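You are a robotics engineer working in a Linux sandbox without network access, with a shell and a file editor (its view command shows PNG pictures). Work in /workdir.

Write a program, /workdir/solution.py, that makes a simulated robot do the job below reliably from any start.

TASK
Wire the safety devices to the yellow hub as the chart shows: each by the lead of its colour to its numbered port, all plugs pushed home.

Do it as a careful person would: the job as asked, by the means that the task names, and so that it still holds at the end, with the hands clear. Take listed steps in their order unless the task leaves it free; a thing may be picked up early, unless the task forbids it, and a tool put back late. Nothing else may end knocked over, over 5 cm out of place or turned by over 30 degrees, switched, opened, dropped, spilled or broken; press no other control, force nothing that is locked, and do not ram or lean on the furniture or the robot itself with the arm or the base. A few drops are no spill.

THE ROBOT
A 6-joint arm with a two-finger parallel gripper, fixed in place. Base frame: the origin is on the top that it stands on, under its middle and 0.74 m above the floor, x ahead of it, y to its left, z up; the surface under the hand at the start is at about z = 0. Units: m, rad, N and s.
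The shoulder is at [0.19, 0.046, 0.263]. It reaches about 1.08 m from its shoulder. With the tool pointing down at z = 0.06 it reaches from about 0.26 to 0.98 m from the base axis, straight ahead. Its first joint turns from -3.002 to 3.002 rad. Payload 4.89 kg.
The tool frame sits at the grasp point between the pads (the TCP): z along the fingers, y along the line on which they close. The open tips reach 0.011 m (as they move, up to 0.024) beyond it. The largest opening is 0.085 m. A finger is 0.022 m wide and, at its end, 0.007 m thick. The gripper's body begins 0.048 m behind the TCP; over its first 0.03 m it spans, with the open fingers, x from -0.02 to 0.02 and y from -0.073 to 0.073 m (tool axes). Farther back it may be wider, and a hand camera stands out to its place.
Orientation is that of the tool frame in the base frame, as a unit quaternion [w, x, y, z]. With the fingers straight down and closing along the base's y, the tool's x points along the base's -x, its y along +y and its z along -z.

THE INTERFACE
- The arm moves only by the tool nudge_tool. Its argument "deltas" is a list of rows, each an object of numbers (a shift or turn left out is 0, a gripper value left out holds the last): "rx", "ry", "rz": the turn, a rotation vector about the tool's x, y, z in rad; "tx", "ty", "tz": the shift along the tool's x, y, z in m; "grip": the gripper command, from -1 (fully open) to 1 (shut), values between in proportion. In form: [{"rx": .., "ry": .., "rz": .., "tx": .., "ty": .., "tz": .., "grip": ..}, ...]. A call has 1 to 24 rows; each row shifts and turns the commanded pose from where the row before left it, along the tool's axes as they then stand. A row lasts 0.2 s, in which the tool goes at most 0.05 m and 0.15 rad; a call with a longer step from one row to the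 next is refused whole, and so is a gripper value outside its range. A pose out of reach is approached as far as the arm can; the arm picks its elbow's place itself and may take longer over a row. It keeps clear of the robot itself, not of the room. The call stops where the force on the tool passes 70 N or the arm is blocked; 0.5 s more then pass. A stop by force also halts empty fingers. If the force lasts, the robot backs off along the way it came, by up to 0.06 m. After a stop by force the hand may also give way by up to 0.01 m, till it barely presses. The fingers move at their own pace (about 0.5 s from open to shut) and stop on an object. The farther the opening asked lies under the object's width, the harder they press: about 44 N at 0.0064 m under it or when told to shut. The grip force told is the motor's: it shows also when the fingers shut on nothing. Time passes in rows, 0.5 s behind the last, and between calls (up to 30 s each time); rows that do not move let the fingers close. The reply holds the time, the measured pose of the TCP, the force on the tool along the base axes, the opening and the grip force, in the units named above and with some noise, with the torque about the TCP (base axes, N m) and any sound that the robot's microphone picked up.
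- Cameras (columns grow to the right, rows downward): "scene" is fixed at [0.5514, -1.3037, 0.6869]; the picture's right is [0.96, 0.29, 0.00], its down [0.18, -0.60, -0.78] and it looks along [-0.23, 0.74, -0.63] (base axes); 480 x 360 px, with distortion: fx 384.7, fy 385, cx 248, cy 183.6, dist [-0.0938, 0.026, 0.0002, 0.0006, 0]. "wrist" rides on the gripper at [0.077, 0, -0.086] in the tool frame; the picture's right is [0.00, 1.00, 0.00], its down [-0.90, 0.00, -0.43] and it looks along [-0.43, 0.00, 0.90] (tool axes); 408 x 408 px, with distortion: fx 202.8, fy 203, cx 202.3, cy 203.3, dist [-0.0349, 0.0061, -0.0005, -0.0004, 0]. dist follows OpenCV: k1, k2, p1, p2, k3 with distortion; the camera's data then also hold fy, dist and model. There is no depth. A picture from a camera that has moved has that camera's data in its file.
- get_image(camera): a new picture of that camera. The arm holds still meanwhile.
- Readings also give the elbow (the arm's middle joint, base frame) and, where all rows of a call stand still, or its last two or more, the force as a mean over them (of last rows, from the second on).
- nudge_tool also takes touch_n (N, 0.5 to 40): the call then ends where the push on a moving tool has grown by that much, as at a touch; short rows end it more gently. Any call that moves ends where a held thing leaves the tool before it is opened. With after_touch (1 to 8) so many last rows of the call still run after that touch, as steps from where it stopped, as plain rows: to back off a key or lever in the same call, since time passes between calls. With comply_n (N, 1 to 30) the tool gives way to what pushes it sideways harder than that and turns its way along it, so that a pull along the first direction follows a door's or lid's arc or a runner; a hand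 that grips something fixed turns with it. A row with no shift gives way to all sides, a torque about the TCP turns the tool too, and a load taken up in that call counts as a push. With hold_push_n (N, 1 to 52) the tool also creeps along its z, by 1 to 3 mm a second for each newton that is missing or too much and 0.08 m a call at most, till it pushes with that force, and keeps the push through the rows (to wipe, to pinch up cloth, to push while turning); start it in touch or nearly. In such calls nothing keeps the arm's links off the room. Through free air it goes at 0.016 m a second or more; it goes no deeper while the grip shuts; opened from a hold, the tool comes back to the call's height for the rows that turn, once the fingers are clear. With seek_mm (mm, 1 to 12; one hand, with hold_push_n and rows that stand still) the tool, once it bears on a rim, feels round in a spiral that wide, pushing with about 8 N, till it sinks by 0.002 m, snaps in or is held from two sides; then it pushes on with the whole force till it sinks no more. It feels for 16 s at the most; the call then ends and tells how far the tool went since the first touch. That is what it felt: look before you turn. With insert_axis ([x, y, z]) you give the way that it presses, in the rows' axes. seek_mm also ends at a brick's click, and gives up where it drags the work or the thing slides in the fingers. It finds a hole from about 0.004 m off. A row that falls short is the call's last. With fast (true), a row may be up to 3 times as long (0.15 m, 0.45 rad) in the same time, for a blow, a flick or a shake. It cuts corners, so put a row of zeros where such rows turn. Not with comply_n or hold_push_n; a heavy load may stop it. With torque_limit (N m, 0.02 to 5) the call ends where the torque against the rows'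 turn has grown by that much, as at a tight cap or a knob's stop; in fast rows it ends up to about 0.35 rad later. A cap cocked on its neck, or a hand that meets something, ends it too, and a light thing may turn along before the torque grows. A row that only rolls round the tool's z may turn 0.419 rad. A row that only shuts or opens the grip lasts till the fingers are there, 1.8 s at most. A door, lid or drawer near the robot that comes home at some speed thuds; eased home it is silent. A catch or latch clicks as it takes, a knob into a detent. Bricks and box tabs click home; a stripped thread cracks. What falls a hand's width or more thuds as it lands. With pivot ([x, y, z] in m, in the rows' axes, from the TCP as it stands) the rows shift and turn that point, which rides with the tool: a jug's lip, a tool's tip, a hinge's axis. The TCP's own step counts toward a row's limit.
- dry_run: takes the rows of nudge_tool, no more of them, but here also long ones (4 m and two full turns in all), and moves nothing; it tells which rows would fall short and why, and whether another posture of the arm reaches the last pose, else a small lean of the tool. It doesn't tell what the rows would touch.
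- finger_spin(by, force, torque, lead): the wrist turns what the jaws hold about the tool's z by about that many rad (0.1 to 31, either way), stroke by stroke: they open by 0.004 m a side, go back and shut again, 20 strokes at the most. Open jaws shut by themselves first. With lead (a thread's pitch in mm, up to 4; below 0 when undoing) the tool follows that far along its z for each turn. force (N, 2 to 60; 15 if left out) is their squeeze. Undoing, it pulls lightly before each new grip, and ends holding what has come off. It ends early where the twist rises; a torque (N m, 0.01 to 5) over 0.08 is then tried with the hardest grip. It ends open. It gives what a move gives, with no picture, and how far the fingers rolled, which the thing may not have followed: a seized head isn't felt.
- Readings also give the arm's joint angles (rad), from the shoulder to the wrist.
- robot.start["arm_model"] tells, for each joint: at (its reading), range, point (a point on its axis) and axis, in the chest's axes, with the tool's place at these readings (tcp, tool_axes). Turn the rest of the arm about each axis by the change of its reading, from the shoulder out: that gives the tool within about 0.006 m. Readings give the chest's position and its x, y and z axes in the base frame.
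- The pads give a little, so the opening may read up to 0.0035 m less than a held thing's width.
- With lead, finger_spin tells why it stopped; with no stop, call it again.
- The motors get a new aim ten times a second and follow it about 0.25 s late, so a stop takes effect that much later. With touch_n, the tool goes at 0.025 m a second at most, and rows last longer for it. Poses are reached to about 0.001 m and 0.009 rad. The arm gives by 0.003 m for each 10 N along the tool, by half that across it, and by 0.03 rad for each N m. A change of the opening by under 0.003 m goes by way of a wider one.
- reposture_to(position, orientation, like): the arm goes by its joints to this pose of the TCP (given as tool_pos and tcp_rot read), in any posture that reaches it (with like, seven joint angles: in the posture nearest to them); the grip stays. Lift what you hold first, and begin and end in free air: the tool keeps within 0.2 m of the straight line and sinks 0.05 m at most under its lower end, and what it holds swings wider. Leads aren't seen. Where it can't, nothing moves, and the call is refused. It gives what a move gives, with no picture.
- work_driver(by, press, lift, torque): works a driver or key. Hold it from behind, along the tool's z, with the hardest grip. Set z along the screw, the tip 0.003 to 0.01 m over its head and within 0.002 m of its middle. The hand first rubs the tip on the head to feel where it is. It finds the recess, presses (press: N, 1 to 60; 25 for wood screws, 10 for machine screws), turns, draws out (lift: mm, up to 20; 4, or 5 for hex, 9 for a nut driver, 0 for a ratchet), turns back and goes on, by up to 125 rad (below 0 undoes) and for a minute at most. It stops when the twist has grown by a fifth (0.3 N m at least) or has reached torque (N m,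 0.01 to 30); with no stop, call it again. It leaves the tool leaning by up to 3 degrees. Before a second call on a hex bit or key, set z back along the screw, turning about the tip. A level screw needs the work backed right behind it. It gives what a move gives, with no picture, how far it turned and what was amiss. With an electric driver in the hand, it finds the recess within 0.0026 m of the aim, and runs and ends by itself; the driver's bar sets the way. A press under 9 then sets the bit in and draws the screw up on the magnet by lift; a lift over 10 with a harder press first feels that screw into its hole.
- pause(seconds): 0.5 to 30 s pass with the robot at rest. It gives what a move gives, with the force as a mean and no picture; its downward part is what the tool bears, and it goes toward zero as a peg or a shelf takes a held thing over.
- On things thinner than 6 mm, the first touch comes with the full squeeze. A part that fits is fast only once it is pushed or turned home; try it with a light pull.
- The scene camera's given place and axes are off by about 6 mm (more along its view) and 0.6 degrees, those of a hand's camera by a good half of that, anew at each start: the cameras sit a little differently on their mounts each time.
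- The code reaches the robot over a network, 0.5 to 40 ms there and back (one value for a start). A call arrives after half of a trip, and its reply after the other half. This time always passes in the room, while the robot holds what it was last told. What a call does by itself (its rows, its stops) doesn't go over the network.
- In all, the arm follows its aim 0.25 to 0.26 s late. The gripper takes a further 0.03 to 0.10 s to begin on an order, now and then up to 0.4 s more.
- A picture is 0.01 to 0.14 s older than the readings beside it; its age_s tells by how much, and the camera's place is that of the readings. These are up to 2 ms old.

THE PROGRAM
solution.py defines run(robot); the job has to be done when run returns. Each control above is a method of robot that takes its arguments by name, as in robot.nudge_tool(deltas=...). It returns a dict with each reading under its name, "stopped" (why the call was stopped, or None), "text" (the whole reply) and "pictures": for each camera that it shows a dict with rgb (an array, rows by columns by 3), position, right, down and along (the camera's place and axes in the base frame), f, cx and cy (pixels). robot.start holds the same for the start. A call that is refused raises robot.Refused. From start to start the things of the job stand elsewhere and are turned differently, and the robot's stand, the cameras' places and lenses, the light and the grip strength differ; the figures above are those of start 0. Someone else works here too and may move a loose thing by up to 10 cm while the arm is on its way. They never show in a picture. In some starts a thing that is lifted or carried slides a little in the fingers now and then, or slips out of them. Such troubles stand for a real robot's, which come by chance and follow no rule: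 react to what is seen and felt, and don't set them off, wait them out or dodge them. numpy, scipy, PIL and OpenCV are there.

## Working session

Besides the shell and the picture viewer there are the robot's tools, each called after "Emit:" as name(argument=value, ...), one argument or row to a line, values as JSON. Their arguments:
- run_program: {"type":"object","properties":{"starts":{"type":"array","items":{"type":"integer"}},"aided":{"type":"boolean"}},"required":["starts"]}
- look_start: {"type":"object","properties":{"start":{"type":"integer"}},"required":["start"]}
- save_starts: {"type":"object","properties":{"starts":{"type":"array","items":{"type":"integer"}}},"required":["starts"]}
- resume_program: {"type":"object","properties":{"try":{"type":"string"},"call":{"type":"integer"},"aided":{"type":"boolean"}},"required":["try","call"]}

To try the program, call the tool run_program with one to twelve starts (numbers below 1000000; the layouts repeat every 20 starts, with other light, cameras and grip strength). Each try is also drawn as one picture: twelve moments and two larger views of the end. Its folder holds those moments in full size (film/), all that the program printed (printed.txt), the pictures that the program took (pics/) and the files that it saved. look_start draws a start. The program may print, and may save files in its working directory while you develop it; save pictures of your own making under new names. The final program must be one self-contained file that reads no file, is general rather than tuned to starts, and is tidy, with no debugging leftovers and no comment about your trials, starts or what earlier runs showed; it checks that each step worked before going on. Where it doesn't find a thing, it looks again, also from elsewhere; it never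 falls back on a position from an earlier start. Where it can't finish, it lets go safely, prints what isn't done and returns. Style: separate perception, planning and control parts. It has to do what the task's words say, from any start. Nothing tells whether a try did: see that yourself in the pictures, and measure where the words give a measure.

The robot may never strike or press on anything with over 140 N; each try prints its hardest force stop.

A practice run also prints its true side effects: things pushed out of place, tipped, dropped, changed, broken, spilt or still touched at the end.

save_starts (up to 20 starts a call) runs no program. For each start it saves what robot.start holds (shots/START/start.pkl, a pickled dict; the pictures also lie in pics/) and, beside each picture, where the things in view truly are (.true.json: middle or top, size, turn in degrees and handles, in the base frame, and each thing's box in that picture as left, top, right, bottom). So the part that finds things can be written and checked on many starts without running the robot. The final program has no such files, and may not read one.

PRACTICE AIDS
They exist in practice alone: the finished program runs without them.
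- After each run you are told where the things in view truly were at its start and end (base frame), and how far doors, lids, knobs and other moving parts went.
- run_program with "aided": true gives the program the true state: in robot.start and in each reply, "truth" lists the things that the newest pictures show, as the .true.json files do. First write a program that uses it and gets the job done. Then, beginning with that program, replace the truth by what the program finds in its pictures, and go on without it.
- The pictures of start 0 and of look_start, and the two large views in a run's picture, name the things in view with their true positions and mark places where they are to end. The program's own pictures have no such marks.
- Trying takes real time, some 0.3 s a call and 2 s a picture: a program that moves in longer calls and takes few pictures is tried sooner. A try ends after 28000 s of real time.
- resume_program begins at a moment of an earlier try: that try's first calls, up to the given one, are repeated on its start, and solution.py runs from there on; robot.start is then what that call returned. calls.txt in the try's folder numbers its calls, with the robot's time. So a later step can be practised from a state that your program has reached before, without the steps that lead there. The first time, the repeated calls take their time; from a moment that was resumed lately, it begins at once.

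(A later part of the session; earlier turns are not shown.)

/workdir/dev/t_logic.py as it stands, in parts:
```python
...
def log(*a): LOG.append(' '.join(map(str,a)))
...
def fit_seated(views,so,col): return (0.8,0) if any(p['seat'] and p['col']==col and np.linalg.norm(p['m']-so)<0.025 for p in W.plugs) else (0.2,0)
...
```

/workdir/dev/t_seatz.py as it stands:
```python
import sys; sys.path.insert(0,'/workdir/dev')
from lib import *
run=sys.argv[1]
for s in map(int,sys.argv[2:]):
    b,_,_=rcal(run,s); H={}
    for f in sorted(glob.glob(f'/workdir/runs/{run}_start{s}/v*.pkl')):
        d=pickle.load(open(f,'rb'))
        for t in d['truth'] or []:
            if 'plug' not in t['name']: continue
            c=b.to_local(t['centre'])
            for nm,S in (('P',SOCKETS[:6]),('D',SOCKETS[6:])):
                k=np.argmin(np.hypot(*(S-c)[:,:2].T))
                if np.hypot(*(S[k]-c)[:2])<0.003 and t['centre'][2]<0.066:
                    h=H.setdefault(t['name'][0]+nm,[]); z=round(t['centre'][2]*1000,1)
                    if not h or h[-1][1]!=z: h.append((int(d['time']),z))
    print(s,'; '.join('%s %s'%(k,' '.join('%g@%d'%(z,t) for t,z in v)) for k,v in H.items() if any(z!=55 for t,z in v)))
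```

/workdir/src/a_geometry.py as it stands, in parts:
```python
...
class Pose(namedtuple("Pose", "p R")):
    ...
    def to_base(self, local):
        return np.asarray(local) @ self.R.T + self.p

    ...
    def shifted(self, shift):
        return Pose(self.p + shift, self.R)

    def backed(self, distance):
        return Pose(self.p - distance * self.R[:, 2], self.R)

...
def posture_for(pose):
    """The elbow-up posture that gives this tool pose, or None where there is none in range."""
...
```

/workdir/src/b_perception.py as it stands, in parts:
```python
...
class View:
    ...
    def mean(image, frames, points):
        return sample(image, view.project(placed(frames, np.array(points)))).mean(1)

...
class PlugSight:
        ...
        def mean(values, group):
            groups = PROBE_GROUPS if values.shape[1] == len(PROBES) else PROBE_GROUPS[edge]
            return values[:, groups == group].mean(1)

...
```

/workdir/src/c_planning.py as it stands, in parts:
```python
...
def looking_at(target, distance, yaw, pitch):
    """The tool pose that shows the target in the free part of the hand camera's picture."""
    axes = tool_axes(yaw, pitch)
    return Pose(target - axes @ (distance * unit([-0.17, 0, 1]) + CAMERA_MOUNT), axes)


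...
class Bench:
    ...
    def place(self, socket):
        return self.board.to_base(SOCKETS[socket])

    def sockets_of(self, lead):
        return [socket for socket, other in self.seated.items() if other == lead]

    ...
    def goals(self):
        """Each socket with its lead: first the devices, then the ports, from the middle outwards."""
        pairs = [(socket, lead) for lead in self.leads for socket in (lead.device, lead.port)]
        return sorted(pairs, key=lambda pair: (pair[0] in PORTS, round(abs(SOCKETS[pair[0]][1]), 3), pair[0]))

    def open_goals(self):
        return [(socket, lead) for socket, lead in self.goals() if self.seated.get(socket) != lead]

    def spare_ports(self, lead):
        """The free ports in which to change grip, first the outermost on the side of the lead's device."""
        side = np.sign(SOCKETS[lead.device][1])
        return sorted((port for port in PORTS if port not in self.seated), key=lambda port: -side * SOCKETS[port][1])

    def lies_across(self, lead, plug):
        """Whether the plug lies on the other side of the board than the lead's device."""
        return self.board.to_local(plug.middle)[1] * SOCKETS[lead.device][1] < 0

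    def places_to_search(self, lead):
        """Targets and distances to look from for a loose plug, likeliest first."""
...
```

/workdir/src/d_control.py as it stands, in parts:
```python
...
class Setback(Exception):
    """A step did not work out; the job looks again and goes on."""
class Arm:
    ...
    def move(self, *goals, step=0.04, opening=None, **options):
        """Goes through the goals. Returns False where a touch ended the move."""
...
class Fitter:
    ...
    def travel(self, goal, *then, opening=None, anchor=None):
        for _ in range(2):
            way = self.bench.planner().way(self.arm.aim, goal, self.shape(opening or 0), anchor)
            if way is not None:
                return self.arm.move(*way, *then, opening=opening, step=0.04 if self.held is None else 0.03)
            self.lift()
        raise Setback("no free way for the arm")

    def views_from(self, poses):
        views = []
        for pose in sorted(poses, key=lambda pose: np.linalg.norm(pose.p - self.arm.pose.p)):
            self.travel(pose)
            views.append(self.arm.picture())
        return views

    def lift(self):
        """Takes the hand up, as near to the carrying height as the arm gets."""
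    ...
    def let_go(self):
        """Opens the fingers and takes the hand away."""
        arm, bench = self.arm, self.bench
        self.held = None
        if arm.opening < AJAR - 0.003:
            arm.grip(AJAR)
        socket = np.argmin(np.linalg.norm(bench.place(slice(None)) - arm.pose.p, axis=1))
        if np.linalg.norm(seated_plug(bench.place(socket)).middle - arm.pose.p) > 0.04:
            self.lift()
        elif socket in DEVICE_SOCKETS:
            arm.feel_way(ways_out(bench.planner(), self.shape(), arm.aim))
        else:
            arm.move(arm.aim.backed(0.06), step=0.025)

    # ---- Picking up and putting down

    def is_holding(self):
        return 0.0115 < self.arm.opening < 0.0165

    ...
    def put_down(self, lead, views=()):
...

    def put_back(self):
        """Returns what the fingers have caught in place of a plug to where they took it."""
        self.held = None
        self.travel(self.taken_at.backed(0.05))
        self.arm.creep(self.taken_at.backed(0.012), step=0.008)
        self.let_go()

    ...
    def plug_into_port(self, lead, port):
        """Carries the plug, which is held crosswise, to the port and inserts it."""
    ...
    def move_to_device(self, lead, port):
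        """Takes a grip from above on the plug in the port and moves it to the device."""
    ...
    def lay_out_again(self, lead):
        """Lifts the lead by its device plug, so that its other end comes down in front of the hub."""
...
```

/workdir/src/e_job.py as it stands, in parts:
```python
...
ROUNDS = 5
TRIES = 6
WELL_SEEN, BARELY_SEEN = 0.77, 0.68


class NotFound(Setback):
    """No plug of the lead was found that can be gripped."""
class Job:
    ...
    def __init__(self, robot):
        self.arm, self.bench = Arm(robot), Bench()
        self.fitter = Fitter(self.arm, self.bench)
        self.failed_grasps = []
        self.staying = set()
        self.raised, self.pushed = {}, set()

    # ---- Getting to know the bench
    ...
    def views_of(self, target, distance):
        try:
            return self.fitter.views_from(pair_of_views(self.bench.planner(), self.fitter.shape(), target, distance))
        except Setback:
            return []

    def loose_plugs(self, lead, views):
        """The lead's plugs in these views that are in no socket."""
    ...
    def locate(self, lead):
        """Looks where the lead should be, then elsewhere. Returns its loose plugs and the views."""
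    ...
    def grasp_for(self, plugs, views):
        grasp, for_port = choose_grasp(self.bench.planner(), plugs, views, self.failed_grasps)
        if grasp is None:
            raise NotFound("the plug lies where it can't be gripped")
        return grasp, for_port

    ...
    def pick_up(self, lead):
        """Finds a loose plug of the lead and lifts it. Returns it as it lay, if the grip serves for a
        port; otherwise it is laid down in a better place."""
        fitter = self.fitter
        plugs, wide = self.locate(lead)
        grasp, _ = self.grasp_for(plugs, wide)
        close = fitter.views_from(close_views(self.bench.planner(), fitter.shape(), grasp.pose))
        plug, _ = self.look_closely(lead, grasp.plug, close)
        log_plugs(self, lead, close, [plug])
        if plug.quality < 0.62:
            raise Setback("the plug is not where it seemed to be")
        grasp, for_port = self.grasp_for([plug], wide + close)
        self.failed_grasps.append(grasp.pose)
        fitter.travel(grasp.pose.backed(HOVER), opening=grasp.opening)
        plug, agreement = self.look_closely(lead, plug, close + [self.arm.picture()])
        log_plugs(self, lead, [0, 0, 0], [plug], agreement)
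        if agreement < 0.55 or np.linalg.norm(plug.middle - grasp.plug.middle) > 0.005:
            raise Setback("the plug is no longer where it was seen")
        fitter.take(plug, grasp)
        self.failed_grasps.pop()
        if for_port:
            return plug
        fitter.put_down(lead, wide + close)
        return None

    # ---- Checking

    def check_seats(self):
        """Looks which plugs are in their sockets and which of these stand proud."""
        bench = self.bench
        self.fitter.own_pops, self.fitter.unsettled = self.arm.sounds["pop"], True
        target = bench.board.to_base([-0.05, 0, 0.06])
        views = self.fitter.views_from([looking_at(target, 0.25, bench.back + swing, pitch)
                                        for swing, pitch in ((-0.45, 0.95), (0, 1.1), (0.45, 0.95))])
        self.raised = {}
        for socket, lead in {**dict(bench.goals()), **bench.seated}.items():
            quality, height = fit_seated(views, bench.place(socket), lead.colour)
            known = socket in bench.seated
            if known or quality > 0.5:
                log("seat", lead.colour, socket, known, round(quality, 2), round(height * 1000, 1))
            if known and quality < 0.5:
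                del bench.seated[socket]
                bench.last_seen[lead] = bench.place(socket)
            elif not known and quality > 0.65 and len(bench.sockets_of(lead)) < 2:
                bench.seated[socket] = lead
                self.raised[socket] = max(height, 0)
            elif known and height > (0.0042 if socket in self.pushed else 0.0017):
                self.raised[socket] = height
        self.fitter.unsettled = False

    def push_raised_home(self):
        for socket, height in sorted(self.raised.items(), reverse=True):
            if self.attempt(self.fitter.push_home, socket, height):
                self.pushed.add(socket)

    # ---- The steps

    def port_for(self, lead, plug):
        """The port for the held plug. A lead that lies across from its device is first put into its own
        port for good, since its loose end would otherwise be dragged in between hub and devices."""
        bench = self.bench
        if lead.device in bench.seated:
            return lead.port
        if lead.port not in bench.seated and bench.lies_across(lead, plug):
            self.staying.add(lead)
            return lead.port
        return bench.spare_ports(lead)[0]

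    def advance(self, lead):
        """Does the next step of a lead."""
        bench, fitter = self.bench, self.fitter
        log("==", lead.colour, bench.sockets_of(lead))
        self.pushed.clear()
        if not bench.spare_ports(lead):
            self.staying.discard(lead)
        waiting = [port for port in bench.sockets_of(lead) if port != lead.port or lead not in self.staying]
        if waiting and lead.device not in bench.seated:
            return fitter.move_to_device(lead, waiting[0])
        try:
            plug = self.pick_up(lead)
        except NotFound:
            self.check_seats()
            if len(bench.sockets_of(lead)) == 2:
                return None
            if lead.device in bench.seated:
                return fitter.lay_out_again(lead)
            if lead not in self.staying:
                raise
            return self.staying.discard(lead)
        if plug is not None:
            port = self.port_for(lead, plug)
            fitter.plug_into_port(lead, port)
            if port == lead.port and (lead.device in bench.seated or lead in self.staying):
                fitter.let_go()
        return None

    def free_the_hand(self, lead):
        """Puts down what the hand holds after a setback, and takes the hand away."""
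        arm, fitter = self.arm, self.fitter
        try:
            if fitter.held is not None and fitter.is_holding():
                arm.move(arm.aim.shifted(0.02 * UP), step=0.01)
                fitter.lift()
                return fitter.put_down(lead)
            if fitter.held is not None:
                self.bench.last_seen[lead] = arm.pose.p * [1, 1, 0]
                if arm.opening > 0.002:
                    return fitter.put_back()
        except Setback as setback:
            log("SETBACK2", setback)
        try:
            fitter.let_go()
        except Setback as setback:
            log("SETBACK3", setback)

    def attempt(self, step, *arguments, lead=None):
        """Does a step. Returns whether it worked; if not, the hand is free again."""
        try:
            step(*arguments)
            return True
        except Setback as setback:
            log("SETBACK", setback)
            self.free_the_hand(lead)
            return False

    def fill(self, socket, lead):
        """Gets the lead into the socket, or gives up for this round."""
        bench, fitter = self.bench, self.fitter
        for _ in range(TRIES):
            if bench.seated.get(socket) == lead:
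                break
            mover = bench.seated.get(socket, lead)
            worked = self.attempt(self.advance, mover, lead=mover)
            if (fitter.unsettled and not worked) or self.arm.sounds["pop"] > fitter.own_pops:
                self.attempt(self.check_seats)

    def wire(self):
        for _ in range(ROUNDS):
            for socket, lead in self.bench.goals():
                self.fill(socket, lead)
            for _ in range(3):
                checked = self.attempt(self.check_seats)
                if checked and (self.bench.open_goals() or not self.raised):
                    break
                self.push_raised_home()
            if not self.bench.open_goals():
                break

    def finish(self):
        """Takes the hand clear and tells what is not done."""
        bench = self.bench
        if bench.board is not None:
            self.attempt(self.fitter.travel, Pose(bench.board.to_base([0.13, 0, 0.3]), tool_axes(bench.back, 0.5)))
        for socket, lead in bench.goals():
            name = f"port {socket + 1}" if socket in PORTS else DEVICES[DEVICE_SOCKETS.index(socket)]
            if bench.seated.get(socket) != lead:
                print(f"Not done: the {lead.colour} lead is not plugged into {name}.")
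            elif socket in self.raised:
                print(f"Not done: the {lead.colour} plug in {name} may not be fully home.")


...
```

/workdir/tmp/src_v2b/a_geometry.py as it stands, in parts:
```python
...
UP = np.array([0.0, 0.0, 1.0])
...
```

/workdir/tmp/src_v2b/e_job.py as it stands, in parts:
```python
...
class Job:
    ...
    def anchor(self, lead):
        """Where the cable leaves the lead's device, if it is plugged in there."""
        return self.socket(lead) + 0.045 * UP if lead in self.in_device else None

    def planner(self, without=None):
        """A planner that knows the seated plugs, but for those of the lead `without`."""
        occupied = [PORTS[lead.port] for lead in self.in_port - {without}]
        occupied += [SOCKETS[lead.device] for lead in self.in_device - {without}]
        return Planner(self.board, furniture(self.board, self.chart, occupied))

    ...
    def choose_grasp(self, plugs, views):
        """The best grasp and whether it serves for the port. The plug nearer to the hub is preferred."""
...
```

```bash
cd /workdir && python3 - <<'EOF'
E='src/e_job.py'
s=open(E).read()
i=s.index("    # ---- Checking"); j=s.index("    def finish(self):")
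s=s[:i]+'''    # ---- Checking

    def check_seats(self):
        """Looks which plugs are in their sockets. Returns how far each stands above home."""
        bench, heights = self.bench, {}
        target = bench.board.to_base([-0.05, 0, 0.06])
        views = self.fitter.views_from([looking_at(target, 0.25, bench.back + swing, pitch)
                                        for swing, pitch in ((-0.45, 0.95), (0, 1.1), (0.45, 0.95))])
        for socket, lead in {**dict(bench.goals()), **bench.seated}.items():
            quality, height = fit_seated(views, bench.place(socket), lead.colour)
            known = socket in bench.seated
            if known or quality > 0.5:
                log("seat", lead.colour, socket, known, round(quality, 2), round(height * 1000, 1))
            if known and quality > 0.5:
                heights[socket] = height
            elif known:
                del bench.seated[socket]
                bench.last_seen[lead] = bench.place(socket)
            elif quality > 0.65 and len(bench.sockets_of(lead)) < 2:
                bench.seated[socket] = lead
                heights[socket] = max(height, PROUD)
        self.fitter.own_pops, self.fitter.unsettled = self.arm.sounds["pop"], False
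        return heights

    def settle(self, least):
        """Pushes home the plugs that seem to stand at least this much too high, and looks again."""
        pushed = set()
        for _ in range(4):
            heights = self.check_seats()
            self.raised = [socket for socket in sorted(heights, reverse=True)
                           if heights[socket] >= (PROUD if socket in pushed else least)]
            if not self.raised:
                break
            pushed.update(socket for socket in self.raised if self.attempt(self.fitter.push_home, socket, heights[socket]))

    # ---- The steps

    def port_for(self, lead, plug):
        """The port for the held plug. A lead that lies across from its device is first put into its own
        port for good, since its loose end would otherwise be dragged in between hub and devices."""
        bench = self.bench
        if lead.device in bench.seated:
            return lead.port
        if lead.port not in bench.seated and bench.lies_across(lead, plug) and len(bench.spare_ports(lead)) > 1:
            self.staying.add(lead)
            return lead.port
        return bench.spare_ports(lead)[0]

    def advance(self, lead):
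        """Does the next step of a lead."""
        bench, fitter = self.bench, self.fitter
        log("==", lead.colour, bench.sockets_of(lead))
        if lead.device not in bench.seated:
            ports = sorted(bench.sockets_of(lead), key=lambda port: port == lead.port)
            if ports and not (ports == [lead.port] and lead in self.staying and bench.spare_ports(lead)):
                return fitter.move_to_device(lead, ports[0])
        if not bench.spare_ports(lead):
            raise Setback("no port is free")
        try:
            plug = self.pick_up(lead)
        except NotFound as setback:
            log("NOTFOUND", setback)
            return self.bring_out(lead)
        if plug is None:
            return None
        port = self.port_for(lead, plug)
        fitter.plug_into_port(lead, port)
        if lead.device in bench.seated or (port == lead.port and lead in self.staying):
            return fitter.let_go()
        return fitter.move_to_device(lead, port)

    def bring_out(self, lead):
        """Shifts a lead whose loose end can't be had by means of its other end."""
        self.settle(PROUD)
        sockets = self.bench.sockets_of(lead)
        if sockets == [lead.device]:
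            self.fitter.lay_out_again(lead)
        elif sockets == [lead.port]:
            self.staying.discard(lead)
        elif not sockets:
            self.postponed.add(lead)

    def free_the_hand(self, lead):
        """Puts down what the hand holds after a setback, and takes the hand away."""
        arm, fitter = self.arm, self.fitter
        try:
            if fitter.held is not None and fitter.is_holding():
                arm.move(arm.aim.shifted(0.02 * UP), step=0.01)
                fitter.lift()
                return fitter.put_down(lead)
            if fitter.held is not None:
                self.bench.last_seen[lead] = arm.pose.p * [1, 1, 0]
                if arm.opening > 0.002:
                    return fitter.put_back(lead)
        except Setback as setback:
            log("SETBACK2", setback)
        try:
            fitter.let_go()
        except Setback as setback:
            log("SETBACK3", setback)

    def attempt(self, step, *arguments, lead=None):
        """Does a step. Returns whether it worked; if not, the hand is free again."""
        try:
            step(*arguments)
            return True
        except Setback as setback:
            log("SETBACK", setback)
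            self.free_the_hand(lead)
            return False

    def fill(self, socket, lead):
        """Gets the lead into the socket, moving on any other that is in it, or gives up for this round."""
        for _ in range(TRIES):
            if self.bench.seated.get(socket) == lead or lead in self.postponed:
                break
            mover = self.bench.seated.get(socket, lead)
            self.attempt(self.advance, mover, lead=mover)
            if self.fitter.unsettled or self.arm.sounds["pop"] > self.fitter.own_pops:
                self.attempt(self.settle, PROUD)

    def wire(self):
        for _ in range(ROUNDS):
            self.postponed.clear()
            for socket, lead in self.bench.goals():
                self.fill(socket, lead)
            if self.attempt(self.settle, SUSPECT) and not self.bench.open_goals():
                break

'''+s[j:]
s=s.replace('''        self.staying = set()
        self.raised, self.pushed = {}, set()
''','''        self.staying, self.postponed = set(), set()
        self.raised = []
''')
s=s.replace('''WELL_SEEN, BARELY_SEEN = 0.77, 0.68
''','''WELL_SEEN, BARELY_SEEN = 0.77, 0.68
# Heights above home at which a plug may be, and surely is, not fully in.
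SUSPECT, PROUD = 0.0017, 0.0042
''')
open(E,'w').write(s)
D='src/d_control.py'
s=open(D).read()
s=s.replace("def put_back(self):","def put_back(self, lead):").replace("self.travel(self.taken_at.backed(0.05))","self.travel(self.taken_at.backed(0.05), anchor=self.bench.anchor(lead))")
open(D,'w').write(s)
EOF
(python3 dev/t_logic.py 'range(0,10)' 0.004 > tmp/l0.txt 2>&1 &  python3 dev/t_logic.py 'range(10,20)' 0.004 > tmp/l1.txt 2>&1; wait); cut -c1-330 tmp/l0.txt tmp/l1.txt
```

```text
0 12 sim 525 real 10 pics 98 unreach 0 {'SETBACK the plug slipped out of the fingers': 2} 
1 12 sim 612 real 32 pics 106 unreach 0 {'SETBACK the plug slipped out of the fingers': 2, 'put down [ 0.095 -0.05   0.01 ]': 1} 
2 12 sim 547 real 17 pics 97 unreach 0 {'put down [0.04 0.26 0.01]': 1, 'put down [0.04 0.31 0.01]': 1} 
3 12 sim 631 real 12 pics 118 unreach 0 {'SETBACK the plug slipped out of the fingers': 5} 
4 10 sim 625 real 76 pics 137 unreach 0 {'SETBACK the plug slipped out of the fingers': 4, 'lay out again': 1} Not done: the red lead is not plugged into E-STOP.
Not done: the red lead is not plugged into port 2
5 12 sim 601 real 8 pics 110 unreach 0 {'SETBACK the plug slipped out of the fingers': 4} 
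6 12 sim 514 real 10 pics 91 unreach 0 {'put down [0.04 0.36 0.01]': 1} 
7 12 sim 567 real 9 pics 97 unreach 0 {'SETBACK the plug did not go in': 1, 'put down [ 0.095 -0.15   0.01 ]': 1} 
8 12 sim 542 real 13 pics 96 unreach 0 {'put down [0.04 0.36 0.01]': 1, 'SETBACK the plug slipped out of the fingers': 1} 
9 12 sim 521 real 13 pics 91 unreach 0 {'put down [-0.01  0.26  0.01]': 1} 
10 12 sim 530 real 11 pics 92 unreach 0 {'SETBACK the plug slipped out of the fingers': 1} 
11 12 sim 507 real 7 pics 92 unreach 0 {'SETBACK the plug slipped out of the fingers': 1} 
12 12 sim 551 real 10 pics 101 unreach 0 {'SETBACK the plug slipped out of the fingers': 3} 
13 12 sim 771 real 18 pics 140 unreach 0 {'SETBACK the plug slipped out of the fingers': 7, 'put down [-0.01  0.26  0.01]': 1} 
14 12 sim 667 real 33 pics 122 unreach 0 {'put down [0.04 0.31 0.01]': 1, 'put down [0.04 0.26 0.01]': 1, 'SETBACK the plug slipped out of the fingers': 3} 
15 12 sim 518 real 4 pics 88 unreach 2 {} 
16 12 sim 506 real 8 pics 91 unreach 0 {'SETBACK the plug slipped out of the fingers': 1} 
17 12 sim 579 real 35 pics 106 unreach 0 {'SETBACK the plug slipped out of the fingers': 3, 'put down [ 0.095 -0.15   0.01 ]': 1} 
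18 12 sim 590 real 15 pics 107 unreach 5 {'put down [0.04 0.36 0.01]': 1, 'SETBACK the plug slipped out of the fingers': 3} 
19 12 sim 513 real 5 pics 87 unreach 3 {} 
```

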